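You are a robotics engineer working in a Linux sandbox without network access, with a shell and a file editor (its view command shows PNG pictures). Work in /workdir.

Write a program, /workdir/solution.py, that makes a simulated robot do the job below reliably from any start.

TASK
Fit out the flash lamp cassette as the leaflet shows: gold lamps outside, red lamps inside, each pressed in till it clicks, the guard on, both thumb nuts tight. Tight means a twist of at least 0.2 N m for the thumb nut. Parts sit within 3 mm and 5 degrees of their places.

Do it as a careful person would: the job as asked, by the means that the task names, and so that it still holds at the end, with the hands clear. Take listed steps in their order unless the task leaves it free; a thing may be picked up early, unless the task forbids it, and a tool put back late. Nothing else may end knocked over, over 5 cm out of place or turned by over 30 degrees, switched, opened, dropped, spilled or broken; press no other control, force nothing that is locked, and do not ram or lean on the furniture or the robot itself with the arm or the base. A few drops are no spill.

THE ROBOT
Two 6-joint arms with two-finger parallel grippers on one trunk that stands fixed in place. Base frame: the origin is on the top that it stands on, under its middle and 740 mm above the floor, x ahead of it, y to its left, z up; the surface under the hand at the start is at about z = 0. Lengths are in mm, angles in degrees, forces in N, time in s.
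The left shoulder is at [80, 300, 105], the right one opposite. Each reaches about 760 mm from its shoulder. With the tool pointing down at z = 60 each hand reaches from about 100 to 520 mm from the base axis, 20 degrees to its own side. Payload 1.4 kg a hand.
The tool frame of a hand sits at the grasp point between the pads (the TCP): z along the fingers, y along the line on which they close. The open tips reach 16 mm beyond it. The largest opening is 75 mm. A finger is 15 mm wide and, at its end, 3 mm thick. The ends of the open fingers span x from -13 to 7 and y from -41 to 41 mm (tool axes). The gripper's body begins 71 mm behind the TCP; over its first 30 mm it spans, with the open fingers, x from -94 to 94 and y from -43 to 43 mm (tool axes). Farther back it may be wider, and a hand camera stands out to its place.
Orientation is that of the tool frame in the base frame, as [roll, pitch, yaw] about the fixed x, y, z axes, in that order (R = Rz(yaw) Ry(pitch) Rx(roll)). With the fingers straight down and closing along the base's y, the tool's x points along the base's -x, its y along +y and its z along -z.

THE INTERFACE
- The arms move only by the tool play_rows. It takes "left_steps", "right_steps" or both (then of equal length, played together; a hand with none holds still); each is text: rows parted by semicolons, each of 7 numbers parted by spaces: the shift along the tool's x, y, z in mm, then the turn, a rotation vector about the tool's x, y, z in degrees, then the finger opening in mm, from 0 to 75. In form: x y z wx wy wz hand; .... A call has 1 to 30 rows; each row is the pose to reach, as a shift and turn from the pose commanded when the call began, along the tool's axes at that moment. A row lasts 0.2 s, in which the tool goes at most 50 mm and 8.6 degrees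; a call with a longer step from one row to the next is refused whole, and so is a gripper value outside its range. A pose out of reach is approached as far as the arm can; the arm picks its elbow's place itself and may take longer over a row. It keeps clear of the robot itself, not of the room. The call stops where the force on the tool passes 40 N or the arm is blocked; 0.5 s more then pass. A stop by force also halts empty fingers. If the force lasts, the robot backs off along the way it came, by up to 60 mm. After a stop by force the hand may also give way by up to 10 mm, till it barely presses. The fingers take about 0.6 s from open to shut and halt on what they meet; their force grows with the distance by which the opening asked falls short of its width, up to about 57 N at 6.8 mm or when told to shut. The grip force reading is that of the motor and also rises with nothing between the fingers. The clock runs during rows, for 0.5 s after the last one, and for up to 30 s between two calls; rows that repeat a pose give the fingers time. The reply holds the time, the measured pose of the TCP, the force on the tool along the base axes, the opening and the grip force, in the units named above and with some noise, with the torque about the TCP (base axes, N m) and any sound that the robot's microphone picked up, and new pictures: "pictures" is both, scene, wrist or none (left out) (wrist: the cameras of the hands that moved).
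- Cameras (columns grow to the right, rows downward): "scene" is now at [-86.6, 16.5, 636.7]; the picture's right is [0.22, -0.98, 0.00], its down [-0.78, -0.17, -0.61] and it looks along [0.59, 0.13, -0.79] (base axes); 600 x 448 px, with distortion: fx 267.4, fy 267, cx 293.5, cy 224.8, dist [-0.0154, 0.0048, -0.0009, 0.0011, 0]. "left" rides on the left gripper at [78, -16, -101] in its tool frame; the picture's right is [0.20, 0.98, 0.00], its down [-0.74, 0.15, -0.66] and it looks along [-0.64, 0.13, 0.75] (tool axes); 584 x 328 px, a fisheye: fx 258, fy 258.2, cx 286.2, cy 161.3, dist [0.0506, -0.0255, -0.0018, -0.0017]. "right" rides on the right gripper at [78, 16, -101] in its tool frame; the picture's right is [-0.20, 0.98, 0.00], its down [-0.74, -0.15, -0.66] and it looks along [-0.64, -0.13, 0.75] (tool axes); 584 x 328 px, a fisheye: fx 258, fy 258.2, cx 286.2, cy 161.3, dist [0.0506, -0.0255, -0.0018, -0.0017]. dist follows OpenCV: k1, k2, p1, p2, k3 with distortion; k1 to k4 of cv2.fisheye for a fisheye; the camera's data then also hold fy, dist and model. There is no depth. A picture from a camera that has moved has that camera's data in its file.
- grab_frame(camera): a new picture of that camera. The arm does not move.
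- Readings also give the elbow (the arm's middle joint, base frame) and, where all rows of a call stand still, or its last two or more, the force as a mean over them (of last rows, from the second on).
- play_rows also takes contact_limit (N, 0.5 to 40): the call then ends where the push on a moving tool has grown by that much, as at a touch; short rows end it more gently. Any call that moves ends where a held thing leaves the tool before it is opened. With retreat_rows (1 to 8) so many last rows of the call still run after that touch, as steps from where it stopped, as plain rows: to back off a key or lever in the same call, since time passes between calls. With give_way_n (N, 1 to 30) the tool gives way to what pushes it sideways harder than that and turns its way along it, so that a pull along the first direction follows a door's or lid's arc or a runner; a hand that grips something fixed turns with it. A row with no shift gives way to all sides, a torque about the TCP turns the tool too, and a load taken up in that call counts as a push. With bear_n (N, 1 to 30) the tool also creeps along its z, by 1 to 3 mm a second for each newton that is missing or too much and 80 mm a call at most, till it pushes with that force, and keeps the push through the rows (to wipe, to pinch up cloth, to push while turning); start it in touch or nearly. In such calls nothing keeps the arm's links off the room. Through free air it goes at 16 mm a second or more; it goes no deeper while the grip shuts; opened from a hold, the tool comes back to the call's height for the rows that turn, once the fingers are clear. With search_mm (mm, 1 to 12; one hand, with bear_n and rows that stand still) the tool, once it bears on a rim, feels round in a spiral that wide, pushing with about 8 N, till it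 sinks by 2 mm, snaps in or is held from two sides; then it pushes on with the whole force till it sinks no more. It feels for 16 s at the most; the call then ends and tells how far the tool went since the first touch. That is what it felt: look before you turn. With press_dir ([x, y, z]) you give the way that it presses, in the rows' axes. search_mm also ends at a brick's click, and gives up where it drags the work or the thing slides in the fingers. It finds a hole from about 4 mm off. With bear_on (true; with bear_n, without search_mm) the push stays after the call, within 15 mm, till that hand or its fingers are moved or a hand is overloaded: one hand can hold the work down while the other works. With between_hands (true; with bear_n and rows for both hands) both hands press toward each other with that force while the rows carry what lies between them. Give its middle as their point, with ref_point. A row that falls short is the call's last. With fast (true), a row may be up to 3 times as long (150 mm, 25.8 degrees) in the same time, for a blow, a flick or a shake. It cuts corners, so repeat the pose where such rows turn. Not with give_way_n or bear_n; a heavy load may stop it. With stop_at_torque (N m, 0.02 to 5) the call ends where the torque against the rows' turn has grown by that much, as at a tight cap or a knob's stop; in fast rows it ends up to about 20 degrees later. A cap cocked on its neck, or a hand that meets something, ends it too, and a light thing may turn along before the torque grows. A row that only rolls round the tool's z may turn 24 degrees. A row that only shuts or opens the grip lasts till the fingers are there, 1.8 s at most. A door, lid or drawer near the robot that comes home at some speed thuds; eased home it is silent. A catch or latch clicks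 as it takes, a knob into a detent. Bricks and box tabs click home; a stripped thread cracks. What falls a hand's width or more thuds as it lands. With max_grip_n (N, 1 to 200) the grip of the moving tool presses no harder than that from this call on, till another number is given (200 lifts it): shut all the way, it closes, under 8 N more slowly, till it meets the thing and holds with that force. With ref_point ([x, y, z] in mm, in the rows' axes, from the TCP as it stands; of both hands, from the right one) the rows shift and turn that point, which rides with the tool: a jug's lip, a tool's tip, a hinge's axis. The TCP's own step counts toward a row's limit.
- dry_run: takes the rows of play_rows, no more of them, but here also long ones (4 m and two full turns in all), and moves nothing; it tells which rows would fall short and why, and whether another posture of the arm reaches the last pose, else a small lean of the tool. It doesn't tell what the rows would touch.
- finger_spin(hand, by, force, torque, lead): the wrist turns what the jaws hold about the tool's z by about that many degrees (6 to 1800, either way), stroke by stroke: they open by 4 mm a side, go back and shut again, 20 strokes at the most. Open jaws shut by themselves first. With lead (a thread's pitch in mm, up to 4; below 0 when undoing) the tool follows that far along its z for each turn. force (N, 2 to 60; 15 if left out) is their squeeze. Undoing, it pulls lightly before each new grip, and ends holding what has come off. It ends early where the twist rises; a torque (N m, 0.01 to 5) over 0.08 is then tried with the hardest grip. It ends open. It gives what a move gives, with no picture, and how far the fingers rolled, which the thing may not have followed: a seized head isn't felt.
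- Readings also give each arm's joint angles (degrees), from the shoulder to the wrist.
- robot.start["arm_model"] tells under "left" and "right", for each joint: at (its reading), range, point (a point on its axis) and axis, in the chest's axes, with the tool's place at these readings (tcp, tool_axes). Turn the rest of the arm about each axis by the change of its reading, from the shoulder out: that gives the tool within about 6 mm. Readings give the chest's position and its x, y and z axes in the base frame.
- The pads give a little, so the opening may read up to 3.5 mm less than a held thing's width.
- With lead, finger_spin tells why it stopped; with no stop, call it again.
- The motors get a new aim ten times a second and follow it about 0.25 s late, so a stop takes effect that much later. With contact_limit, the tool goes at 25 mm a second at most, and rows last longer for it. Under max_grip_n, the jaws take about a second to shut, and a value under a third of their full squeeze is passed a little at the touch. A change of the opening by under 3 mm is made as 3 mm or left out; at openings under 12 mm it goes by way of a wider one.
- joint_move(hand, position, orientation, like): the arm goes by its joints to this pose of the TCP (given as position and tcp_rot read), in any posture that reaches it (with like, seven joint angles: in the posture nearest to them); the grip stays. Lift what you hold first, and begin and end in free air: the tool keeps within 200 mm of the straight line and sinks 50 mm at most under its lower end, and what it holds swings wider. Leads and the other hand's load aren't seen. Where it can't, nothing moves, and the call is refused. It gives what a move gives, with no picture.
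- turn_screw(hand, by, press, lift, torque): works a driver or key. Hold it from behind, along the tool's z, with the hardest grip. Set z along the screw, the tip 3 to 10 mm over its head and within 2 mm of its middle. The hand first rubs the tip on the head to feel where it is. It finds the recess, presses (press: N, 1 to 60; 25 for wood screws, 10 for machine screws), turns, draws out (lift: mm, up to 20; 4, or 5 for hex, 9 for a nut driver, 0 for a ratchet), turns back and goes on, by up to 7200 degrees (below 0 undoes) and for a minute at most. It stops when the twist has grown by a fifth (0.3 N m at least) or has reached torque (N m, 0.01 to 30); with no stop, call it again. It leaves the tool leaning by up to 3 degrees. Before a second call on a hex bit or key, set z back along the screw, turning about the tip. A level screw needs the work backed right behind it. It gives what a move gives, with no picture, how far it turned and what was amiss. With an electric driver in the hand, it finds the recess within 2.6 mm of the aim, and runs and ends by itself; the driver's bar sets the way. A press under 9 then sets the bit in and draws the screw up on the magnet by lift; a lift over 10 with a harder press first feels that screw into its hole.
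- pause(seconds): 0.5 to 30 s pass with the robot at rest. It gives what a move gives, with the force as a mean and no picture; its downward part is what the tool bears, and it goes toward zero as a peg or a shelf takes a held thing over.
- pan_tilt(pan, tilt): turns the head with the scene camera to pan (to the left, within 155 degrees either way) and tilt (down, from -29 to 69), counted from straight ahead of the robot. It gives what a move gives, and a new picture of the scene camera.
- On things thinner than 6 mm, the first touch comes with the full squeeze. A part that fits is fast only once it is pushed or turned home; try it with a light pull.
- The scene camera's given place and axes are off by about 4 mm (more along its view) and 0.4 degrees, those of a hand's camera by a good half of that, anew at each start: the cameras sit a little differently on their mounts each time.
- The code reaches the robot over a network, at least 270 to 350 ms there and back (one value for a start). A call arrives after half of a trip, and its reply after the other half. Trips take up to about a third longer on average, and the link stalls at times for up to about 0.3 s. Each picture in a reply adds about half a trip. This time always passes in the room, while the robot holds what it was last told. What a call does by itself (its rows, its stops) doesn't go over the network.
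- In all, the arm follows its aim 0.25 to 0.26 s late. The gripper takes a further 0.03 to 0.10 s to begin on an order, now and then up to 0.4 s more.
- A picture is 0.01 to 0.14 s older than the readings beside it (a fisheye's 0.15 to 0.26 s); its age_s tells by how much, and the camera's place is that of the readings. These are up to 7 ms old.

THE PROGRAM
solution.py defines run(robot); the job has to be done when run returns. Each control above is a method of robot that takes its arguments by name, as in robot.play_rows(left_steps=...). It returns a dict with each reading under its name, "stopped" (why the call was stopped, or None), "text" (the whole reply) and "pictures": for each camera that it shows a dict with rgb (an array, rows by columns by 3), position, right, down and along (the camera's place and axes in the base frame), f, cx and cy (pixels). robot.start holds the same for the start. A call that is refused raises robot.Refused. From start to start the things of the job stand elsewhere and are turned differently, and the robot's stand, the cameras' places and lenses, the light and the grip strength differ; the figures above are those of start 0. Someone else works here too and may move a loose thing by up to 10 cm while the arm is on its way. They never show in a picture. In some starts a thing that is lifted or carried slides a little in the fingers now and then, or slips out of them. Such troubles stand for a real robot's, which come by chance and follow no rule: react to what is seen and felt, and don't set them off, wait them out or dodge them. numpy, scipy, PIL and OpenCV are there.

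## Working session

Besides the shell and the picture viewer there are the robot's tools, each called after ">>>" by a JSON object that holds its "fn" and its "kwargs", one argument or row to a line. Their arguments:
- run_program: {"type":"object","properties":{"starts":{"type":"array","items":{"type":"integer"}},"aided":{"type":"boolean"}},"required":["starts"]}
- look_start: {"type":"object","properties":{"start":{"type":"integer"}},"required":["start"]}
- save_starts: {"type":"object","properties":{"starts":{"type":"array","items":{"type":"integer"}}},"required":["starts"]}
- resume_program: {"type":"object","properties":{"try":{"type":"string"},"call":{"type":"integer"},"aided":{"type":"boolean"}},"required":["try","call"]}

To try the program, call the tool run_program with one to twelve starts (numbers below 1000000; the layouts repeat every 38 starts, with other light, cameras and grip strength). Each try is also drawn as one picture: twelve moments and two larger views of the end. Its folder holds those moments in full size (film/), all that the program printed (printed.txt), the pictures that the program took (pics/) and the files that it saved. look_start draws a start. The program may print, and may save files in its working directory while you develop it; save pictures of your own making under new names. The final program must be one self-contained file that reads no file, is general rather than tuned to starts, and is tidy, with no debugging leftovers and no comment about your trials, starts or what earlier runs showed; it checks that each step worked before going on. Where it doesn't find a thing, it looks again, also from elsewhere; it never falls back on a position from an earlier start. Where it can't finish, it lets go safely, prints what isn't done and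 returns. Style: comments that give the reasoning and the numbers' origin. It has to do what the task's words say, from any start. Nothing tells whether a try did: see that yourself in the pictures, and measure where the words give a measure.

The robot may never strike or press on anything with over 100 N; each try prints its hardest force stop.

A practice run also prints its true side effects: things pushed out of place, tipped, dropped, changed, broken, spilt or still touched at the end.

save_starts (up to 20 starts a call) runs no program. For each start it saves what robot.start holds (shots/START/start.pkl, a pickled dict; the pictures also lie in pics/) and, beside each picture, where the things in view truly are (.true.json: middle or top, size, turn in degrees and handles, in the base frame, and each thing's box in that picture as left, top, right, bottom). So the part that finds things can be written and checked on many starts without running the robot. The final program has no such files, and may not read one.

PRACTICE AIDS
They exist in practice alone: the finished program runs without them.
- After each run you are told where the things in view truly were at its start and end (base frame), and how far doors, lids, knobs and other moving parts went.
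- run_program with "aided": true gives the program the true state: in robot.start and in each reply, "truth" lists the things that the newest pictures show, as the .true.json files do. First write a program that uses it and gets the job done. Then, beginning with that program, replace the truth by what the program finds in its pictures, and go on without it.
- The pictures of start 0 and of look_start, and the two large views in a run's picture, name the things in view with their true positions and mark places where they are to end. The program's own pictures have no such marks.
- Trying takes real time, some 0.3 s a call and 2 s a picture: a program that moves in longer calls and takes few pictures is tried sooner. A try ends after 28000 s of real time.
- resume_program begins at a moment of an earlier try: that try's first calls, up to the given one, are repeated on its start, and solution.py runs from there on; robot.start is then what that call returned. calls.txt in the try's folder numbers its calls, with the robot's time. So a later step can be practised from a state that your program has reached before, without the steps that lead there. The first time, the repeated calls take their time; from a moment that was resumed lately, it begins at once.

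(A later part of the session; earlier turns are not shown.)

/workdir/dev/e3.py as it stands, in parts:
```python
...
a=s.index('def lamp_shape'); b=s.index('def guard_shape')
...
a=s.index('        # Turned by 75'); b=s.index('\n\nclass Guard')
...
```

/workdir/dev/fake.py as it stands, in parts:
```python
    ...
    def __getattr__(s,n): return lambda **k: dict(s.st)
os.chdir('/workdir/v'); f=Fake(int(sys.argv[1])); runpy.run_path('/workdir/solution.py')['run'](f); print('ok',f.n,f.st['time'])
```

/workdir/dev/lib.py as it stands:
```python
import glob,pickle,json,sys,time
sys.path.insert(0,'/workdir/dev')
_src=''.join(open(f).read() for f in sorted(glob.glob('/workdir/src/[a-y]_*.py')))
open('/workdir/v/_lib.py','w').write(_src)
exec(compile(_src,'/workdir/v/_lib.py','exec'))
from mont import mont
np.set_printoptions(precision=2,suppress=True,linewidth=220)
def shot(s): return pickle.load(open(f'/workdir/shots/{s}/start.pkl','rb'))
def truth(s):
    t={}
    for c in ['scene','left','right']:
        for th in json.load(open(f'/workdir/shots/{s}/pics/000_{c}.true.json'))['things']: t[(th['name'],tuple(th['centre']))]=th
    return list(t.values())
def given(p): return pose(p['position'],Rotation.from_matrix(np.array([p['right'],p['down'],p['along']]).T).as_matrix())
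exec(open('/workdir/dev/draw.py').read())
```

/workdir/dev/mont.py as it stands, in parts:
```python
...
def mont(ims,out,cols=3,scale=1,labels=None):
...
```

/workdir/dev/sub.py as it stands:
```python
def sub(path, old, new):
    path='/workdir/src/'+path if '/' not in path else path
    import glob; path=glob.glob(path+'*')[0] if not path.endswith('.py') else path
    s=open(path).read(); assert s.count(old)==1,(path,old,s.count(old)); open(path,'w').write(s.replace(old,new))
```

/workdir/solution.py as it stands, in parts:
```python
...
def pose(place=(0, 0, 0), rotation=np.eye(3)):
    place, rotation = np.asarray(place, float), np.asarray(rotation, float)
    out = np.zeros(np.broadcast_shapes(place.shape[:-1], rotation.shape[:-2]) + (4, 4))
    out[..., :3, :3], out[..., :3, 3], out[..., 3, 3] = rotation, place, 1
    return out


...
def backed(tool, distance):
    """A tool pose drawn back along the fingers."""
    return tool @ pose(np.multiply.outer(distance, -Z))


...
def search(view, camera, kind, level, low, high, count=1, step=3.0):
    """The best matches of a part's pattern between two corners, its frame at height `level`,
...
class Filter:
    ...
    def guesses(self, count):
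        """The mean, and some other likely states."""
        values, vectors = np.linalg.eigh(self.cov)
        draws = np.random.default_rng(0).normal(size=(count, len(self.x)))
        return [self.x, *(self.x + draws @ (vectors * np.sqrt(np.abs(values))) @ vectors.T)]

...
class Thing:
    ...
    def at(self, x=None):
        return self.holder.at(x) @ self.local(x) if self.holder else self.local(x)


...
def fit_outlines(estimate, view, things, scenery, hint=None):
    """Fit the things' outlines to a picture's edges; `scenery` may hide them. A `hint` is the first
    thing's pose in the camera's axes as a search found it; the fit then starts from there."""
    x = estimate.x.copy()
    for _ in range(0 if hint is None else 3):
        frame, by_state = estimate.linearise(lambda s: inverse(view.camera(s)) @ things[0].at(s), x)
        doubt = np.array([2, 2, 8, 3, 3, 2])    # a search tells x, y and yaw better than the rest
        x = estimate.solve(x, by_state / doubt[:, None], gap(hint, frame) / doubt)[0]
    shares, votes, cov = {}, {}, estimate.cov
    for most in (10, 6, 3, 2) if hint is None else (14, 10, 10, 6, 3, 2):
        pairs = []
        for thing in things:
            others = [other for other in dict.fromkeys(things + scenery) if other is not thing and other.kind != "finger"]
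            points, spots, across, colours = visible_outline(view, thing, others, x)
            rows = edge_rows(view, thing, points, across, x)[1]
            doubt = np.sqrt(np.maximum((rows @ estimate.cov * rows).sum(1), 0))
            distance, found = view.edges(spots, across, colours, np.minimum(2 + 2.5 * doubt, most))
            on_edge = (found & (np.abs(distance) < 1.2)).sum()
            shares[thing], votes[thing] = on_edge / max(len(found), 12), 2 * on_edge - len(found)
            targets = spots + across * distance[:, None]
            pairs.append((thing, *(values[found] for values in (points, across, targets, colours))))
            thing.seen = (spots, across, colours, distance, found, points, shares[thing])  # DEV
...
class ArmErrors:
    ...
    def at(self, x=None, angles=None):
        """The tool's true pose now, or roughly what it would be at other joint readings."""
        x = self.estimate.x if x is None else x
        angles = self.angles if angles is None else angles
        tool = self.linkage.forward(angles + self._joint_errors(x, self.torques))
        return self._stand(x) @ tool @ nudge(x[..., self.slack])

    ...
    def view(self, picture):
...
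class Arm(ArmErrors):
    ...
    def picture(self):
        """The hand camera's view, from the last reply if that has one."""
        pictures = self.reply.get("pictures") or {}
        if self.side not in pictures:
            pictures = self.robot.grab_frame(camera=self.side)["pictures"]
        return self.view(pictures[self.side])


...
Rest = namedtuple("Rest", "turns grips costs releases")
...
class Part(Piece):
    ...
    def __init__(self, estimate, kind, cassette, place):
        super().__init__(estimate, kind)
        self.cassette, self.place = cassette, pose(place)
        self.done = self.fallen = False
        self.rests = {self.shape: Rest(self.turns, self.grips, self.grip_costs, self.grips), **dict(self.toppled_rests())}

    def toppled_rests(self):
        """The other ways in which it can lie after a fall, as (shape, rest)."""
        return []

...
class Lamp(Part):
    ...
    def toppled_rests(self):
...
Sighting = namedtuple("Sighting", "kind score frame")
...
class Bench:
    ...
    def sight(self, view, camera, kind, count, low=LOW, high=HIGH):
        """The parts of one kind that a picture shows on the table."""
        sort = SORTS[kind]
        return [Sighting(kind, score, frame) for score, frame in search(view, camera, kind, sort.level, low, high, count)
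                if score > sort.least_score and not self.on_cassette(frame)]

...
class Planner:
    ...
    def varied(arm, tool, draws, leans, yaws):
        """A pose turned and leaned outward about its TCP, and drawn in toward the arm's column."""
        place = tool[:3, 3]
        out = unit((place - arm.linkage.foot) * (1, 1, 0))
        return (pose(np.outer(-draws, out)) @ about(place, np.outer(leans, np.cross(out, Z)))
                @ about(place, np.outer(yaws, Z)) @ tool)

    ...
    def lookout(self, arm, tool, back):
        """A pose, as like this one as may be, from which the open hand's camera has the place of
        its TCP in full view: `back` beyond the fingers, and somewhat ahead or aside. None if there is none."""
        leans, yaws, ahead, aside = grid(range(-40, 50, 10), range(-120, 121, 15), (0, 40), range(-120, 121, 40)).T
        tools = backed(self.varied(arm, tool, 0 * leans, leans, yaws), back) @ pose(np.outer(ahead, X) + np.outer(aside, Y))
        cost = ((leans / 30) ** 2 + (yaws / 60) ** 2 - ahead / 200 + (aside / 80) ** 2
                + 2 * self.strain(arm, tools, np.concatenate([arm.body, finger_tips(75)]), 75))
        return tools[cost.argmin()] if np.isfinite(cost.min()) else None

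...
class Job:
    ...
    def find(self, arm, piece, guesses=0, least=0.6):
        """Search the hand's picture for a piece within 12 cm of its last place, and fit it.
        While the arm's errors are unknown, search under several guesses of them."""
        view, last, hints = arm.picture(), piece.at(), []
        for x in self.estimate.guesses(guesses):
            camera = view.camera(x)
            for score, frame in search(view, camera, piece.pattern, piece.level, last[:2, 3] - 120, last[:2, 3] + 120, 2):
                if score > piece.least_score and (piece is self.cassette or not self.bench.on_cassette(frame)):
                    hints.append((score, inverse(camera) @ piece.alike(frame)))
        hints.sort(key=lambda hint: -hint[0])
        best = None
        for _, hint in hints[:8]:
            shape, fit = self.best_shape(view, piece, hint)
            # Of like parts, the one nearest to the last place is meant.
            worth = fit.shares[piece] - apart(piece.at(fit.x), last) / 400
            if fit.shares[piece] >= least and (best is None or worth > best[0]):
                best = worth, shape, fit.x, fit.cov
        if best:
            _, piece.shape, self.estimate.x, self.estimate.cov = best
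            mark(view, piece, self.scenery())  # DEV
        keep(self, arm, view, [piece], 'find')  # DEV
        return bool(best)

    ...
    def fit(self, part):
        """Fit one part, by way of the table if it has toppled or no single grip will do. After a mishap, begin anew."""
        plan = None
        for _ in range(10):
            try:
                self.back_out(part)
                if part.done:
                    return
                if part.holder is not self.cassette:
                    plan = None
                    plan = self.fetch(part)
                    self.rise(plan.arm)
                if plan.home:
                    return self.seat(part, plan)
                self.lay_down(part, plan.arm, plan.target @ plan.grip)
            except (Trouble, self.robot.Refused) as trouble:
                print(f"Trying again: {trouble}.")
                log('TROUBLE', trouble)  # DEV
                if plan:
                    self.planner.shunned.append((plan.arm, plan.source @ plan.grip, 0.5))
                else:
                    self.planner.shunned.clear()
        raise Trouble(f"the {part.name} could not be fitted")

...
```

View /workdir/v/a.png

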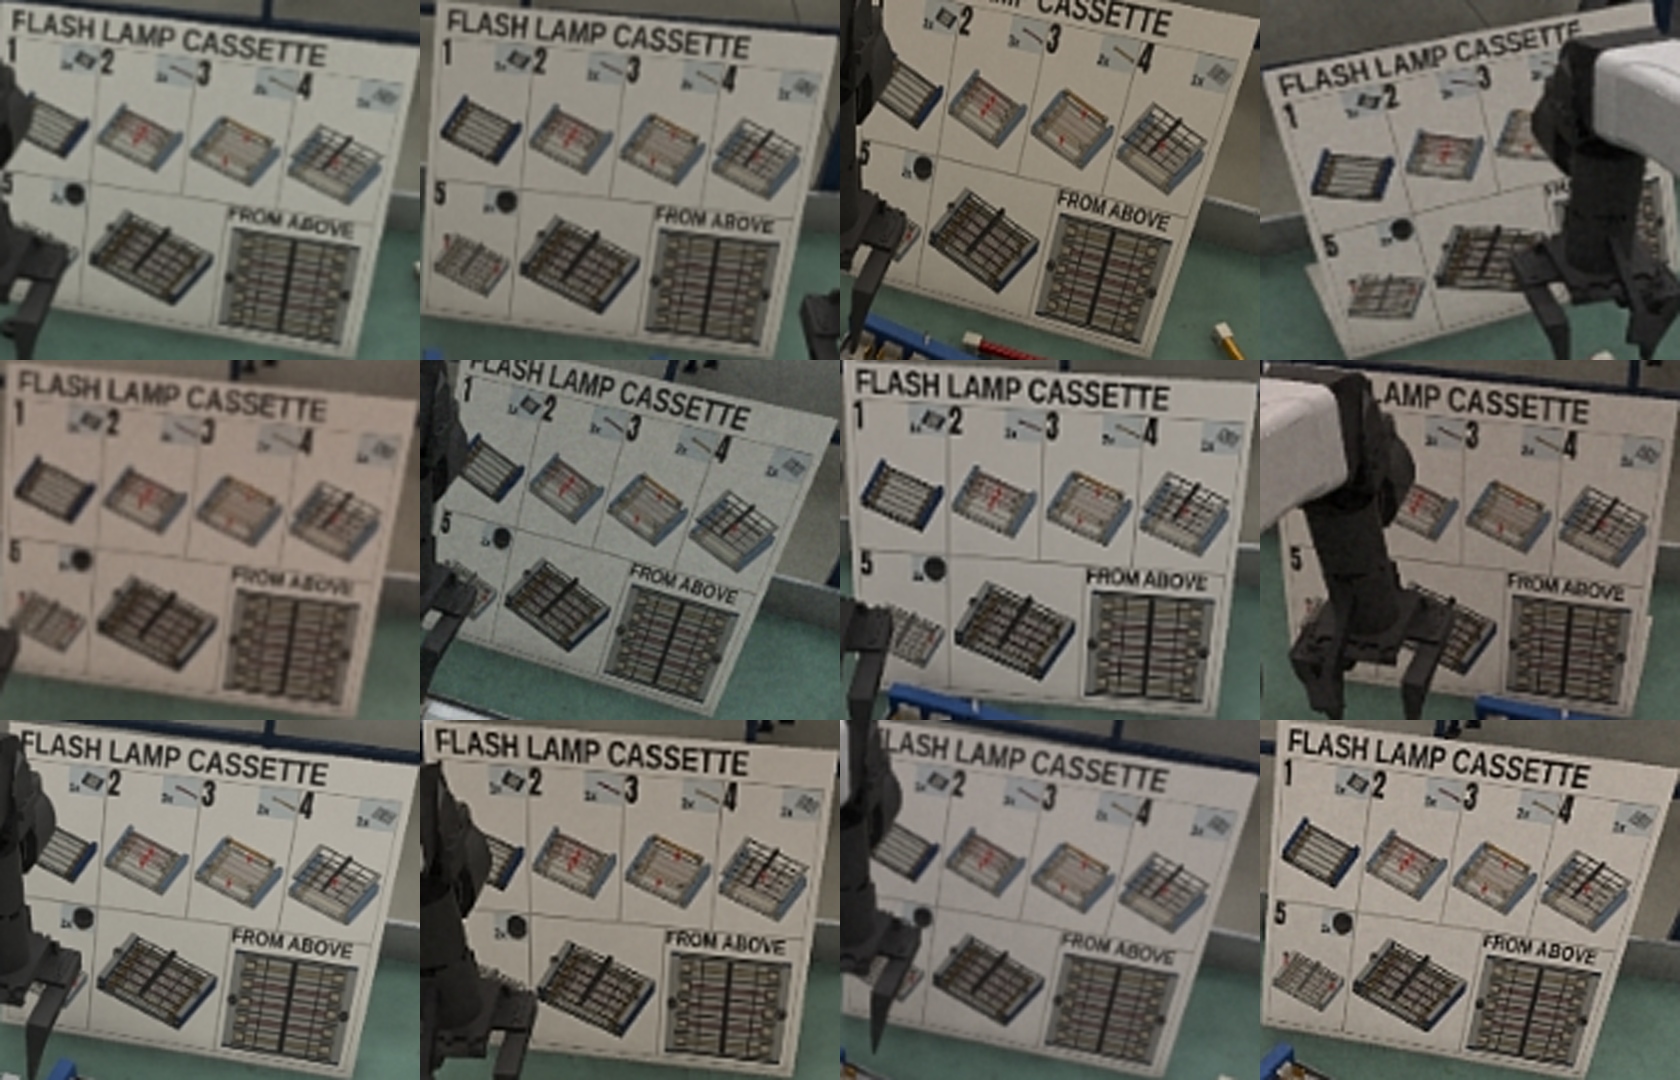

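```bash
cd /workdir && cat > dev/final.sh <<'E'
# final build: no DEV lines, no devtools
cd /workdir; cat src/[a-y]_*.py | grep -v '# DEV$' > solution.py
python3 - <<'P'
import ast,re,builtins,collections
s=open('/workdir/solution.py').read(); t=ast.parse(s)
print(len(s.splitlines()),'lines; long:',[(i+1,len(l)) for i,l in enumerate(s.splitlines()) if len(l)>120])
words=collections.Counter(re.findall(r'[A-Za-z_]\w*',re.sub(r'(?s)""".*?"""|#[^\n]*','',s)))
defs={n.name for n in ast.walk(t) if isinstance(n,(ast.FunctionDef,ast.ClassDef))}|{n.id for n in ast.walk(t) if isinstance(n,ast.Name) and isinstance(n.ctx,ast.Store)}|{n.attr for n in ast.walk(t) if isinstance(n,ast.Attribute) and isinstance(n.ctx,ast.Store)}|{a.arg for a in ast.walk(t) if isinstance(a,ast.arg)}|{(a.asname or a.name) for n in ast.walk(t) if isinstance(n,(ast.Import,ast.ImportFrom)) for a in n.names}|{h.name for h in ast.walk(t) if isinstance(h,ast.ExceptHandler)}
print('used once:',[d for d in defs if d and words[d]==1])
print('undefined:',{n.id for n in ast.walk(t) if isinstance(n,ast.Name)}-defs-set(dir(builtins)))
print('suspect:',re.findall(r'.*\b(?:DEV|truth|open\(|pickle|trial|debug|TODO)\b.*',s))
P
E
bash dev/final.sh
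```

```text
1820 lines; long: [(693, 122), (1019, 122), (1169, 121), (1282, 124), (1475, 122), (1751, 121)]
used once: ['run']
undefined: set()
suspect: []
```

```bash
cd /workdir && python3 - <<'E'
import sys; sys.path.insert(0,'dev')
from sub import sub
sub('e_','''            others = [other for other in dict.fromkeys(things + scenery) if other is not thing and other.kind != "finger"]
''','''            others = [other for other in solids if other is not thing]
''')
sub('e_','''    shares, votes, cov = {}, {}, estimate.cov
''','''    shares, votes, cov = {}, {}, estimate.cov
    solids = [thing for thing in dict.fromkeys(things + scenery) if thing.kind != "finger"]
''')
sub('h_','''        self.rests = {self.shape: Rest(self.turns, self.grips, self.grip_costs, self.grips), **dict(self.toppled_rests())}
''','''        self.rests = {self.shape: Rest(self.turns, self.grips, self.grip_costs, self.grips)}
        self.rests.update(self.toppled_rests())
''')
sub('i_','''        return [Sighting(kind, score, frame) for score, frame in search(view, camera, kind, sort.level, low, high, count)
''','''        found = search(view, camera, kind, sort.level, low, high, count)
        return [Sighting(kind, score, frame) for score, frame in found
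''')
sub('j_','''        tools = backed(self.varied(arm, tool, 0 * leans, leans, yaws), back) @ pose(np.outer(ahead, X) + np.outer(aside, Y))
''','''        tools = self.varied(arm, tool, 0 * leans, leans, yaws) @ pose(np.column_stack([ahead, aside, 0 * ahead]))
        tools = backed(tools, back)
''')
sub('k_','''        view, last, hints = arm.picture(), piece.at(), []
        for x in self.estimate.guesses(guesses):
            camera = view.camera(x)
            for score, frame in search(view, camera, piece.pattern, piece.level, last[:2, 3] - 120, last[:2, 3] + 120, 2):
''','''        view, last, hints = arm.picture(), piece.at(), []
        low, high = last[:2, 3] - 120, last[:2, 3] + 120
        for x in self.estimate.guesses(guesses):
            camera = view.camera(x)
            for score, frame in search(view, camera, piece.pattern, piece.level, low, high, count=2):
''')
sub('k_','''        """Fit one part, by way of the table if it has toppled or no single grip will do. After a mishap, begin anew."""''','''        """Fit one part, by way of the table if it has toppled or no single grip will do.
        After a mishap, begin anew."""''')
E
bash dev/final.sh && OMP_NUM_THREADS=1 timeout 500 python3 dev/fake2.py 2>&1 | awk '{print $2}' | sort | uniq -c; bash dev/final.sh >/dev/null; cp solution.py v/final_033.py; md5sum solution.py
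```

```text
1826 lines; long: [(1756, 121)]
used once: ['run']
undefined: set()
suspect: []
     38 ok
34977130db940dd2bf4da1ac2a20efdc  solution.py
```

>>> {"fn": "run_program", "kwargs": {
  "starts": [100,101,102,103,104,105,106,107,108,109,110,112]
}}

```text
start 100: the program ran to its end; ended at 874 s after 291 calls; force stops 0; side effects: none; picture: runs/033_start100/film.png
truly, at the start (base frame, mm): lamp cassette middle [429.0, 168.0, 27.0], turned -1.0 degrees; lamp guard middle [450.0, 496.0, 10.0], turned -77.0 degrees; quartz lamp middle [328.0, -274.0, 9.0], turned -81.0 degrees; quartz lamp middle [233.0, -153.0, 9.0], turned -68.0 degrees; quartz lamp middle [387.0, -181.0, 9.0], turned -89.0 degrees; quartz lamp middle [560.0, -271.0, 9.0], turned -88.0 degrees; quartz lamp middle [490.0, -211.0, 9.0], turned 109.0 degrees; thumb nut middle [249.0, 504.0, 9.0], turned 66.0 degrees; thumb nut middle [182.0, 166.0, 9.0], turned -64.0 degrees; terminal block middle [718.0, -450.0, 12.0], turned 91.0 degrees; parts bin middle [719.0, -460.0, 38.0], turned -86.0 degrees; leaflet middle [705.0, 5.0, 133.0], turned -85.0 degrees
truly, at the end (base frame, mm): lamp cassette middle [429.0, 168.0, 27.0], turned -1.0 degrees; lamp guard middle [428.0, 168.0, 50.0], turned 180.0 degrees; quartz lamp middle [430.0, 244.0, 24.0], turned -1.0 degrees; quartz lamp middle [429.0, 168.0, 24.0], turned -1.0 degrees; quartz lamp middle [429.0, 206.0, 24.0], turned 0.0 degrees; quartz lamp middle [428.0, 130.0, 24.0], turned -1.0 degrees; quartz lamp middle [428.0, 92.0, 24.0], turned 179.0 degrees; thumb nut middle [554.0, 166.0, 53.0], turned 55.0 degrees; thumb nut middle [304.0, 169.0, 53.0], turned 21.0 degrees
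The cassette is fitted out.

start 101: the program ran to its end; ended at 947 s after 330 calls; force stops 0; side effects: none; picture: runs/033_start101/film.png
truly, at the start (base frame, mm): lamp cassette middle [355.0, 247.0, 27.0], turned -91.0 degrees; lamp guard middle [448.0, 634.0, 10.0], turned -52.0 degrees; quartz lamp middle [352.0, -60.0, 9.0], turned -86.0 degrees; quartz lamp middle [143.0, 142.0, 9.0], turned 76.0 degrees; quartz lamp middle [612.0, -175.0, 9.0], turned -72.0 degrees; quartz lamp middle [442.0, -22.0, 9.0], turned 106.0 degrees; quartz lamp middle [185.0, -131.0, 9.0], turned 131.0 degrees; thumb nut middle [315.0, 434.0, 9.0], turned -108.0 degrees; leaflet middle [658.0, 169.0, 133.0], turned -93.0 degrees; terminal block middle [666.0, -358.0, 12.0], turned 98.0 degrees; terminal block middle [718.0, -350.0, 12.0], turned 91.0 degrees; parts bin middle [719.0, -360.0, 38.0], turned -86.0 degrees; terminal block middle [770.0, -366.0, 12.0], turned 97.0 degrees
truly, at the end (base frame, mm): lamp cassette middle [355.0, 247.0, 27.0], turned -91.0 degrees; lamp guard middle [356.0, 246.0, 50.0], turned -91.0 degrees; quartz lamp middle [279.0, 249.0, 24.0], turned -91.0 degrees; quartz lamp middle [355.0, 247.0, 24.0], turned 88.0 degrees; quartz lamp middle [317.0, 248.0, 24.0], turned -91.0 degrees; quartz lamp middle [393.0, 246.0, 24.0], turned 88.0 degrees; quartz lamp middle [431.0, 245.0, 24.0], turned -91.0 degrees; thumb nut middle [358.0, 372.0, 53.0], turned -60.0 degrees; thumb nut middle [352.0, 122.0, 53.0], turned -37.0 degrees
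Trying again: the red lamp has slipped out of the fingers.
The cassette is fitted out.

start 102: the program ran to its end; ended at 888 s after 309 calls; force stops 0; side effects: none; picture: runs/033_start102/film.png
truly, at the start (base frame, mm): lamp cassette middle [342.0, 207.0, 27.0], turned -161.0 degrees; lamp guard middle [529.0, 535.0, 10.0], turned 177.0 degrees; quartz lamp middle [290.0, -75.0, 9.0], turned -100.0 degrees; quartz lamp middle [108.0, -50.0, 9.0], turned -112.0 degrees; quartz lamp middle [365.0, -125.0, 9.0], turned -101.0 degrees; quartz lamp middle [487.0, -190.0, 9.0], turned 90.0 degrees; quartz lamp middle [443.0, -132.0, 9.0], turned -93.0 degrees; thumb nut middle [273.0, 441.0, 9.0], turned -117.0 degrees; thumb nut middle [203.0, 446.0, 9.0], turned -84.0 degrees; terminal block middle [666.0, -358.0, 12.0], turned 98.0 degrees; terminal block middle [718.0, -350.0, 12.0], turned 91.0 degrees; parts bin middle [719.0, -360.0, 38.0], turned -86.0 degrees; terminal block middle [770.0, -366.0, 12.0], turned 97.0 degrees
truly, at the end (base frame, mm): lamp cassette middle [342.0, 207.0, 27.0], turned -161.0 degrees; lamp guard middle [341.0, 206.0, 50.0], turned 19.0 degrees; quartz lamp middle [367.0, 135.0, 24.0], turned 19.0 degrees; quartz lamp middle [342.0, 207.0, 24.0], turned 19.0 degrees; quartz lamp middle [354.0, 171.0, 24.0], turned -161.0 degrees; quartz lamp middle [330.0, 243.0, 24.0], turned 19.0 degrees; quartz lamp middle [317.0, 279.0, 24.0], turned 19.0 degrees; thumb nut middle [224.0, 166.0, 53.0], turned -45.0 degrees; thumb nut middle [460.0, 247.0, 53.0], turned 9.0 degrees
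Trying again: the red lamp is not where it should be.
The cassette is fitted out.

start 103: the program ran to its end; ended at 970 s after 333 calls; force stops 0; side effects: none; picture: runs/033_start103/film.png
truly, at the start (base frame, mm): lamp cassette middle [393.0, 142.0, 27.0], turned -5.0 degrees; lamp guard middle [280.0, 613.0, 10.0], turned -149.0 degrees; quartz lamp middle [122.0, 14.0, 9.0], turned -86.0 degrees; quartz lamp middle [345.0, -209.0, 9.0], turned 71.0 degrees; quartz lamp middle [635.0, -151.0, 9.0], turned 72.0 degrees; quartz lamp middle [515.0, -100.0, 9.0], turned -92.0 degrees; quartz lamp middle [448.0, -143.0, 9.0], turned -97.0 degrees; thumb nut middle [309.0, 390.0, 9.0], turned 171.0 degrees; thumb nut middle [141.0, 231.0, 9.0], turned 77.0 degrees; leaflet middle [662.0, 272.0, 133.0], turned -90.0 degrees; terminal block middle [666.0, -358.0, 12.0], turned 98.0 degrees; terminal block middle [718.0, -350.0, 12.0], turned 91.0 degrees; parts bin middle [719.0, -360.0, 38.0], turned -86.0 degrees; terminal block middle [770.0, -366.0, 12.0], turned 97.0 degrees
truly, at the end (base frame, mm): lamp cassette middle [393.0, 142.0, 27.0], turned -5.0 degrees; lamp guard middle [393.0, 142.0, 50.0], turned 175.0 degrees; quartz lamp middle [400.0, 218.0, 24.0], turned -5.0 degrees; quartz lamp middle [393.0, 142.0, 24.0], turned -5.0 degrees; quartz lamp middle [390.0, 104.0, 24.0], turned -5.0 degrees; quartz lamp middle [396.0, 180.0, 24.0], turned 175.0 degrees; quartz lamp middle [387.0, 66.0, 24.0], turned 175.0 degrees; thumb nut middle [518.0, 131.0, 53.0], turned -174.0 degrees; thumb nut middle [269.0, 152.0, 53.0], turned 129.0 degrees
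The cassette is fitted out.

start 104: the program ran to its end; ended at 864 s after 281 calls; force stops 0; side effects: none; picture: runs/033_start104/film.png
truly, at the start (base frame, mm): lamp cassette middle [428.0, 123.0, 27.0], turned -81.0 degrees; lamp guard middle [393.0, 486.0, 10.0], turned -6.0 degrees; quartz lamp middle [188.0, 1.0, 9.0], turned 125.0 degrees; quartz lamp middle [241.0, -249.0, 9.0], turned -101.0 degrees; quartz lamp middle [350.0, -239.0, 9.0], turned -62.0 degrees; quartz lamp middle [608.0, -212.0, 9.0], turned -53.0 degrees; quartz lamp middle [462.0, -177.0, 9.0], turned -102.0 degrees; thumb nut middle [372.0, 322.0, 9.0], turned -69.0 degrees; leaflet middle [721.0, 124.0, 133.0], turned -94.0 degrees; parts bin middle [719.0, -460.0, 38.0], turned -86.0 degrees
truly, at the end (base frame, mm): lamp cassette middle [428.0, 123.0, 27.0], turned -81.0 degrees; lamp guard middle [428.0, 124.0, 50.0], turned -80.0 degrees; quartz lamp middle [503.0, 136.0, 24.0], turned 99.0 degrees; quartz lamp middle [465.0, 129.0, 24.0], turned -81.0 degrees; quartz lamp middle [428.0, 123.0, 24.0], turned 100.0 degrees; quartz lamp middle [390.0, 117.0, 24.0], turned 100.0 degrees; quartz lamp middle [353.0, 111.0, 24.0], turned -80.0 degrees; thumb nut middle [448.0, 0.0, 53.0], turned -52.0 degrees; thumb nut middle [407.0, 247.0, 53.0], turned 44.0 degrees
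The cassette is fitted out.

start 105: the program ran to its end; ended at 887 s after 288 calls; force stops 0; side effects: none; picture: runs/033_start105/film.png
truly, at the start (base frame, mm): lamp cassette middle [393.0, 71.0, 27.0], turned 179.0 degrees; lamp guard middle [423.0, 389.0, 10.0], turned 96.0 degrees; quartz lamp middle [322.0, -274.0, 9.0], turned 80.0 degrees; quartz lamp middle [142.0, -103.0, 9.0], turned 123.0 degrees; quartz lamp middle [382.0, -232.0, 9.0], turned -92.0 degrees; quartz lamp middle [524.0, -209.0, 9.0], turned -79.0 degrees; quartz lamp middle [439.0, -289.0, 9.0], turned 101.0 degrees; thumb nut middle [234.0, 368.0, 9.0], turned 48.0 degrees; thumb nut middle [389.0, 212.0, 9.0], turned -94.0 degrees; leaflet middle [717.0, 97.0, 133.0], turned -91.0 degrees; parts bin middle [719.0, -460.0, 38.0], turned -86.0 degrees
truly, at the end (base frame, mm): lamp cassette middle [392.0, 72.0, 27.0], turned 179.0 degrees; lamp guard middle [392.0, 71.0, 50.0], turned 0.0 degrees; quartz lamp middle [391.0, -4.0, 24.0], turned -1.0 degrees; quartz lamp middle [392.0, 72.0, 24.0], turned -1.0 degrees; quartz lamp middle [392.0, 34.0, 24.0], turned 179.0 degrees; quartz lamp middle [393.0, 110.0, 24.0], turned -1.0 degrees; quartz lamp middle [393.0, 148.0, 24.0], turned 179.0 degrees; thumb nut middle [268.0, 74.0, 53.0], turned 107.0 degrees; thumb nut middle [517.0, 70.0, 53.0], turned -43.0 degrees
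The cassette is fitted out.

start 106: the program ran to its end; ended at 869 s after 292 calls; force stops 0; side effects: none; picture: runs/033_start106/film.png
truly, at the start (base frame, mm): lamp cassette middle [316.0, -25.0, 27.0], turned 11.0 degrees; lamp guard middle [291.0, 341.0, 10.0], turned -10.0 degrees; quartz lamp middle [341.0, -338.0, 9.0], turned -86.0 degrees; quartz lamp middle [232.0, -329.0, 9.0], turned -97.0 degrees; quartz lamp middle [409.0, -279.0, 9.0], turned -89.0 degrees; quartz lamp middle [512.0, -309.0, 9.0], turned -79.0 degrees; quartz lamp middle [454.0, -314.0, 9.0], turned -86.0 degrees; thumb nut middle [97.0, 49.0, 9.0], turned 177.0 degrees; thumb nut middle [530.0, 178.0, 9.0], turned -93.0 degrees; leaflet middle [686.0, -105.0, 133.0], turned -90.0 degrees; terminal block middle [666.0, -558.0, 12.0], turned 98.0 degrees; terminal block middle [666.0, 559.0, 12.0], turned 95.0 degrees; terminal block middle [718.0, -550.0, 12.0], turned 91.0 degrees; parts bin middle [719.0, -560.0, 38.0], turned -86.0 degrees; terminal block middle [719.0, 565.0, 12.0], turned 92.0 degrees; parts bin middle [719.0, 560.0, 38.0], turned -86.0 degrees
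truly, at the end (base frame, mm): lamp cassette middle [316.0, -25.0, 27.0], turned 11.0 degrees; lamp guard middle [317.0, -24.0, 50.0], turned -168.0 degrees; quartz lamp middle [301.0, 50.0, 24.0], turned 11.0 degrees; quartz lamp middle [316.0, -25.0, 24.0], turned 11.0 degrees; quartz lamp middle [323.0, -62.0, 24.0], turned -169.0 degrees; quartz lamp middle [308.0, 12.0, 24.0], turned -169.0 degrees; quartz lamp middle [331.0, -99.0, 24.0], turned -169.0 degrees; thumb nut middle [193.0, -50.0, 53.0], turned -37.0 degrees; thumb nut middle [438.0, 0.0, 53.0], turned -88.0 degrees; terminal block middle [666.0, -558.0, 12.0], turned 98.0 degrees
The cassette is fitted out.

start 107: the program ran to its end; ended at 894 s after 301 calls; force stops 0; side effects: none; picture: runs/033_start107/film.png
truly, at the start (base frame, mm): lamp cassette middle [362.0, 143.0, 27.0], turned -98.0 degrees; lamp guard middle [384.0, 450.0, 10.0], turned -92.0 degrees; quartz lamp middle [265.0, -144.0, 9.0], turned -88.0 degrees; quartz lamp middle [227.0, -140.0, 9.0], turned -92.0 degrees; quartz lamp middle [347.0, -260.0, 9.0], turned -113.0 degrees; quartz lamp middle [546.0, -200.0, 9.0], turned 173.0 degrees; quartz lamp middle [132.0, -132.0, 9.0], turned 84.0 degrees; thumb nut middle [177.0, 284.0, 9.0], turned 161.0 degrees; thumb nut middle [57.0, 473.0, 9.0], turned -142.0 degrees; terminal block middle [616.0, -408.0, 12.0], turned 98.0 degrees; leaflet middle [655.0, 158.0, 133.0], turned -88.0 degrees; terminal block middle [668.0, -400.0, 12.0], turned 91.0 degrees; parts bin middle [669.0, -410.0, 38.0], turned -86.0 degrees
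truly, at the end (base frame, mm): lamp cassette middle [362.0, 143.0, 27.0], turned -98.0 degrees; lamp guard middle [362.0, 143.0, 50.0], turned -97.0 degrees; quartz lamp middle [286.0, 154.0, 24.0], turned -98.0 degrees; quartz lamp middle [362.0, 143.0, 24.0], turned -98.0 degrees; quartz lamp middle [324.0, 148.0, 24.0], turned -98.0 degrees; quartz lamp middle [399.0, 138.0, 24.0], turned -98.0 degrees; quartz lamp middle [437.0, 133.0, 24.0], turned 82.0 degrees; thumb nut middle [378.0, 267.0, 53.0], turned 178.0 degrees; thumb nut middle [345.0, 20.0, 53.0], turned 81.0 degrees; terminal block middle [616.0, -408.0, 12.0], turned 98.0 degrees; terminal block middle [616.0, 709.0, 12.0], turned 95.0 degrees
Trying again: the red lamp has slipped out of the fingers.
The cassette is fitted out.

start 108: the program ran to its end; ended at 841 s after 273 calls; force stops 0; side effects: none; picture: runs/033_start108/film.png
truly, at the start (base frame, mm): lamp cassette middle [370.0, 67.0, 27.0], turned 14.0 degrees; lamp guard middle [446.0, 493.0, 10.0], turned -170.0 degrees; quartz lamp middle [323.0, -234.0, 9.0], turned -82.0 degrees; quartz lamp middle [208.0, -349.0, 9.0], turned 64.0 degrees; quartz lamp middle [411.0, -299.0, 9.0], turned -90.0 degrees; quartz lamp middle [611.0, -185.0, 9.0], turned -5.0 degrees; quartz lamp middle [465.0, -213.0, 9.0], turned -96.0 degrees; thumb nut middle [376.0, 298.0, 9.0], turned 71.0 degrees; thumb nut middle [372.0, 246.0, 9.0], turned -18.0 degrees; leaflet middle [658.0, 62.0, 133.0], turned -90.0 degrees; terminal block middle [666.0, -508.0, 12.0], turned 98.0 degrees; terminal block middle [718.0, -500.0, 12.0], turned 91.0 degrees; parts bin middle [719.0, -510.0, 38.0], turned -86.0 degrees
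truly, at the end (base frame, mm): lamp cassette middle [370.0, 68.0, 27.0], turned 14.0 degrees; lamp guard middle [370.0, 67.0, 50.0], turned 15.0 degrees; quartz lamp middle [389.0, -6.0, 24.0], turned -166.0 degrees; quartz lamp middle [379.0, 31.0, 24.0], turned 14.0 degrees; quartz lamp middle [370.0, 68.0, 24.0], turned -166.0 degrees; quartz lamp middle [361.0, 104.0, 24.0], turned 14.0 degrees; quartz lamp middle [351.0, 141.0, 24.0], turned -166.0 degrees; thumb nut middle [491.0, 98.0, 53.0], turned 99.0 degrees; thumb nut middle [249.0, 37.0, 53.0], turned 77.0 degrees
The cassette is fitted out.

start 109: the program ran to its end; ended at 2532 s after 823 calls; force stops 0; side effects: none; picture: runs/033_start109/film.png
truly, at the start (base frame, mm): lamp cassette middle [434.0, 79.0, 27.0], turned -101.0 degrees; lamp guard middle [451.0, 404.0, 10.0], turned 81.0 degrees; quartz lamp middle [329.0, -243.0, 9.0], turned -86.0 degrees; quartz lamp middle [235.0, -263.0, 9.0], turned -104.0 degrees; quartz lamp middle [132.0, -103.0, 9.0], turned -8.0 degrees; quartz lamp middle [561.0, -215.0, 9.0], turned -65.0 degrees; quartz lamp middle [400.0, -263.0, 9.0], turned -94.0 degrees; thumb nut middle [279.0, 267.0, 9.0], turned -122.0 degrees; thumb nut middle [255.0, 91.0, 9.0], turned 29.0 degrees; leaflet middle [698.0, 151.0, 133.0], turned -94.0 degrees; terminal block middle [666.0, -508.0, 12.0], turned 98.0 degrees; terminal block middle [718.0, -500.0, 12.0], turned 91.0 degrees; parts bin middle [719.0, -510.0, 38.0], turned -86.0 degrees; terminal block middle [770.0, -516.0, 12.0], turned 97.0 degrees
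truly, at the end (base frame, mm): lamp cassette middle [434.0, 79.0, 27.0], turned -101.0 degrees; lamp guard middle [435.0, 78.0, 50.0], turned 79.0 degrees; quartz lamp middle [509.0, 64.0, 24.0], turned -101.0 degrees; quartz lamp middle [397.0, 86.0, 24.0], turned -101.0 degrees; quartz lamp middle [434.0, 79.0, 24.0], turned -101.0 degrees; quartz lamp middle [472.0, 71.0, 24.0], turned 79.0 degrees; quartz lamp middle [360.0, 93.0, 24.0], turned -101.0 degrees; thumb nut middle [459.0, 201.0, 53.0], turned -73.0 degrees; thumb nut middle [410.0, -44.0, 53.0], turned 150.0 degrees
Trying again: the red lamp has slipped out of the fingers.
Trying again: the red lamp has slipped out of the fingers.
Trying again: the red lamp is not where it should be.
Trying again: the red lamp is not where it should be.
Trying again: no red lamp was found within reach.
Trying again: no red lamp was found within reach.
Trying again: no red lamp was found within reach.
Trying again: no red lamp was found within reach.
Trying again: the red lamp is not where it should be.
The cassette is fitted out.

start 110: the program ran to its end; ended at 927 s after 314 calls; force stops 0; side effects: none; picture: runs/033_start110/film.png
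truly, at the start (base frame, mm): lamp cassette middle [413.0, -26.0, 27.0], turned 4.0 degrees; lamp guard middle [357.0, 365.0, 10.0], turned 70.0 degrees; quartz lamp middle [269.0, -333.0, 9.0], turned -94.0 degrees; quartz lamp middle [137.0, -49.0, 9.0], turned 80.0 degrees; quartz lamp middle [360.0, -315.0, 9.0], turned -69.0 degrees; quartz lamp middle [573.0, -364.0, 9.0], turned -48.0 degrees; quartz lamp middle [445.0, -306.0, 9.0], turned -87.0 degrees; thumb nut middle [443.0, 167.0, 9.0], turned 9.0 degrees; thumb nut middle [180.0, 210.0, 9.0], turned -138.0 degrees; terminal block middle [666.0, -558.0, 12.0], turned 98.0 degrees; terminal block middle [666.0, 559.0, 12.0], turned 95.0 degrees; leaflet middle [680.0, -8.0, 133.0], turned -87.0 degrees; terminal block middle [718.0, -550.0, 12.0], turned 91.0 degrees; parts bin middle [719.0, -560.0, 38.0], turned -86.0 degrees; terminal block middle [719.0, 565.0, 12.0], turned 92.0 degrees; parts bin middle [719.0, 560.0, 38.0], turned -86.0 degrees
truly, at the end (base frame, mm): lamp cassette middle [413.0, -27.0, 27.0], turned 4.0 degrees; lamp guard middle [414.0, -27.0, 50.0], turned 4.0 degrees; quartz lamp middle [418.0, -102.0, 24.0], turned -176.0 degrees; quartz lamp middle [413.0, -27.0, 24.0], turned 4.0 degrees; quartz lamp middle [416.0, -64.0, 24.0], turned 4.0 degrees; quartz lamp middle [410.0, 11.0, 24.0], turned 4.0 degrees; quartz lamp middle [408.0, 49.0, 24.0], turned -176.0 degrees; thumb nut middle [288.0, -35.0, 53.0], turned 35.0 degrees; thumb nut middle [538.0, -18.0, 53.0], turned 138.0 degrees; terminal block middle [666.0, -558.0, 12.0], turned 98.0 degrees
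The cassette is fitted out.

start 112: the program ran to its end; ended at 805 s after 275 calls; force stops 0; side effects: none; picture: runs/033_start112/film.png
truly, at the start (base frame, mm): lamp cassette middle [398.0, 82.0, 27.0], turned -96.0 degrees; lamp guard middle [404.0, 409.0, 10.0], turned -98.0 degrees; quartz lamp middle [232.0, -169.0, 9.0], turned -93.0 degrees; quartz lamp middle [155.0, -116.0, 9.0], turned 97.0 degrees; quartz lamp middle [292.0, -224.0, 9.0], turned -85.0 degrees; quartz lamp middle [518.0, -273.0, 9.0], turned -94.0 degrees; quartz lamp middle [406.0, -208.0, 9.0], turned -81.0 degrees; thumb nut middle [244.0, 314.0, 9.0], turned -43.0 degrees; thumb nut middle [245.0, 5.0, 9.0], turned -68.0 degrees; parts bin middle [669.0, -460.0, 38.0], turned -86.0 degrees; leaflet middle [668.0, 15.0, 133.0], turned -92.0 degrees; terminal block middle [616.0, 659.0, 12.0], turned 95.0 degrees
truly, at the end (base frame, mm): lamp cassette middle [398.0, 82.0, 27.0], turned -96.0 degrees; lamp guard middle [397.0, 82.0, 50.0], turned -96.0 degrees; quartz lamp middle [473.0, 73.0, 24.0], turned -96.0 degrees; quartz lamp middle [398.0, 82.0, 24.0], turned 84.0 degrees; quartz lamp middle [435.0, 77.0, 24.0], turned -96.0 degrees; quartz lamp middle [360.0, 86.0, 24.0], turned -96.0 degrees; quartz lamp middle [322.0, 90.0, 24.0], turned -96.0 degrees; thumb nut middle [411.0, 206.0, 53.0], turned 4.0 degrees; thumb nut middle [384.0, -43.0, 53.0], turned 50.0 degrees; terminal block middle [616.0, -458.0, 12.0], turned 98.0 degrees; terminal block middle [616.0, 659.0, 12.0], turned 95.0 degrees
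The cassette is fitted out.
```

```bash
cd /workdir; ls runs/033_start109 | head; ls runs/033_start109/pics | wc -l; ls runs/033_start109/pics | head -8; sed -n '1,3p;28,75p' runs/033_start109/calls.txt | cut -c1-170
```

```text
calls.txt
film
film.png
pics
printed.txt
solution.py
804
000_left.json
000_left.png
000_right.json
000_right.png
000_scene.json
000_scene.png
002_left.json
002_left.png
1 4.6 s play_rows
2 8.7 s play_rows
3 15.3 s play_rows
28 101.6 s play_rows
29 103.0 s play_rows
30 104.4 s play_rows
31 105.9 s play_rows
32 108.1 s play_rows
33 109.8 s play_rows
34 111.6 s play_rows
35 113.3 s play_rows
36 118.7 s play_rows
37 120.1 s pan_tilt
38 127.5 s play_rows
39 129.6 s play_rows
40 130.0 s dry_run
41 130.3 s dry_run
42 133.8 s play_rows
43 137.4 s play_rows
44 139.1 s play_rows
45 141.1 s play_rows
46 142.9 s play_rows
47 145.7 s play_rows
48 148.3 s play_rows
49 153.4 s play_rows
50 154.8 s pan_tilt
51 161.8 s play_rows
52 163.8 s play_rows
53 164.1 s dry_run
54 164.4 s dry_run
55 171.4 s play_rows
56 172.7 s play_rows
57 176.3 s play_rows
58 178.0 s play_rows
59 179.9 s play_rows
60 181.5 s play_rows
61 183.4 s play_rows
62 185.0 s play_rows
63 186.9 s play_rows
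64 189.1 s play_rows
65 189.4 s dry_run
66 189.8 s dry_run
67 193.3 s play_rows
68 196.9 s play_rows
69 198.6 s play_rows
70 200.6 s play_rows
71 202.5 s play_rows
72 208.5 s play_rows
73 212.2 s play_rows
74 215.7 s play_rows
75 219.4 s play_rows
```

View /workdir/runs/033_start109/film.png

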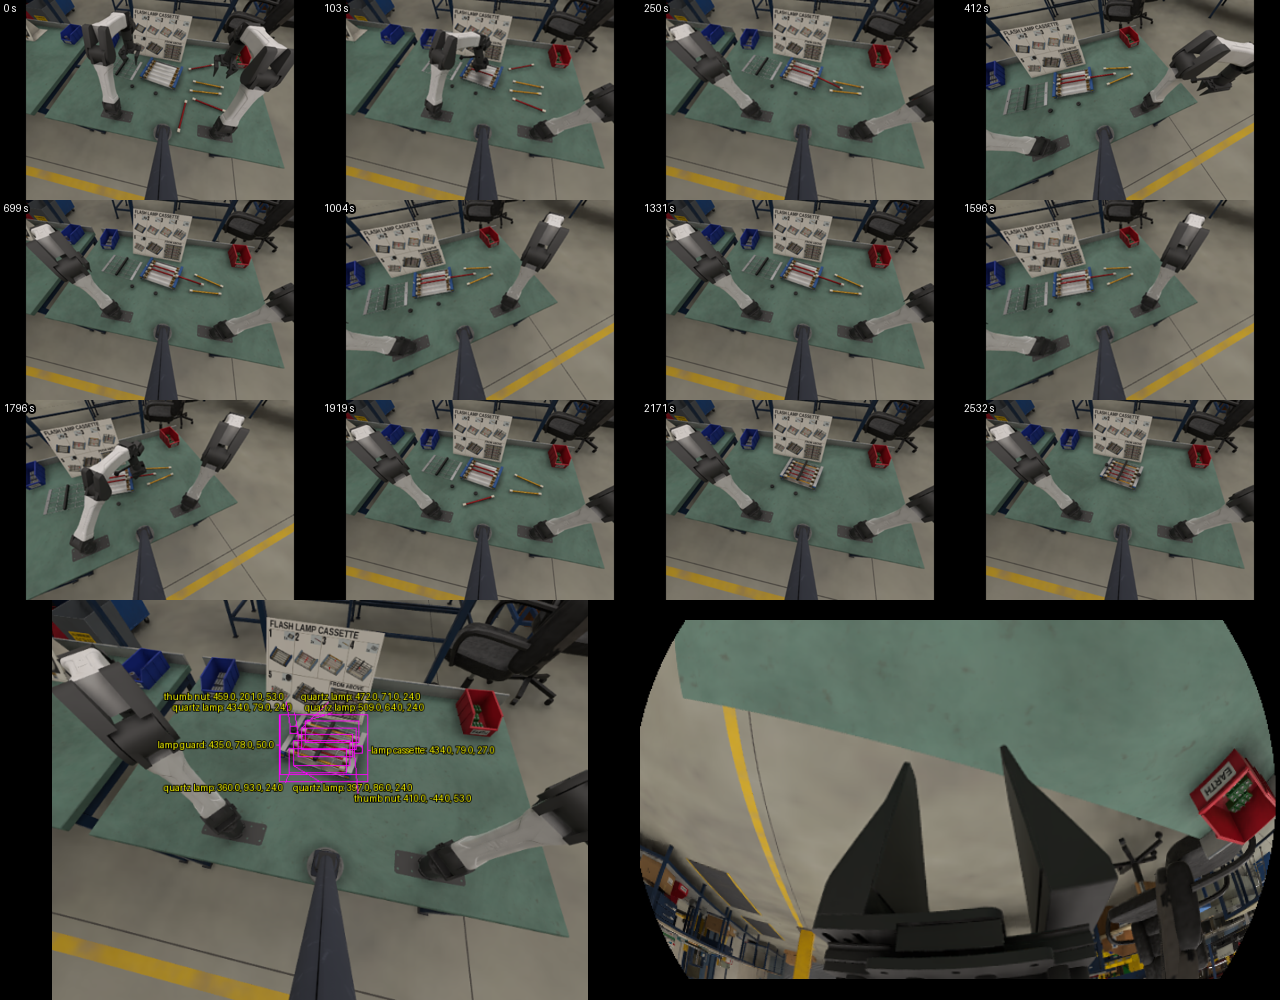

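```bash
cd /workdir && python3 - <<'E'
import cv2,glob,sys
sys.path.insert(0,'dev'); from mont import mont
fs=sorted(glob.glob('runs/033_start109/pics/*.png')); 
sc=[f for f in fs if 'scene' in f]; print([f.split('/')[-1][:3] for f in sc])
print([f.split('/')[-1][:5] for f in fs[20:75]])
T={l.split()[0]:l.split()[1] for l in open('runs/033_start109/calls.txt')}
ims=[]
for f in sc[2:5]+sc[-12:-7]:
    im=cv2.resize(cv2.imread(f)[110:280,180:480],None,fx=1.8,fy=1.8,interpolation=cv2.INTER_CUBIC); n=f.split('/')[-1][:3]; cv2.putText(im,n+' '+T.get(str(int(n)),''),(5,20),0,.7,(0,255,255),2); ims.append(im)
mont(ims,'v/a.png',3,1)
E
```

```text
['000', '017', '054', '071', '119', '150', '181', '187', '190', '285', '290', '293', '387', '392', '395', '483', '488', '491', '591', '596', '599', '647', '664', '681', '707', '733', '760', '781', '833']
['063_l', '066_l', '068_l', '071_s', '072_r', '078_r', '081_r', '087_r', '091_r', '094_r', '097_r', '099_r', '100_r', '105_r', '119_s', '120_l', '124_l', '128_l', '132_l', '135_l', '138_l', '150_s', '151_l', '155_l', '159_l', '163_l', '165_l', '169_l', '181_s', '182_r', '187_s', '190_s', '191_r', '193_l', '194_l', '195_l', '197_r', '200_l', '202_r', '203_r', '204_r', '206_l', '209_r', '210_r', '212_l', '213_l', '214_l', '215_l', '216_l', '217_l', '220_r', '221_r', '223_r', '226_l', '227_l']
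```

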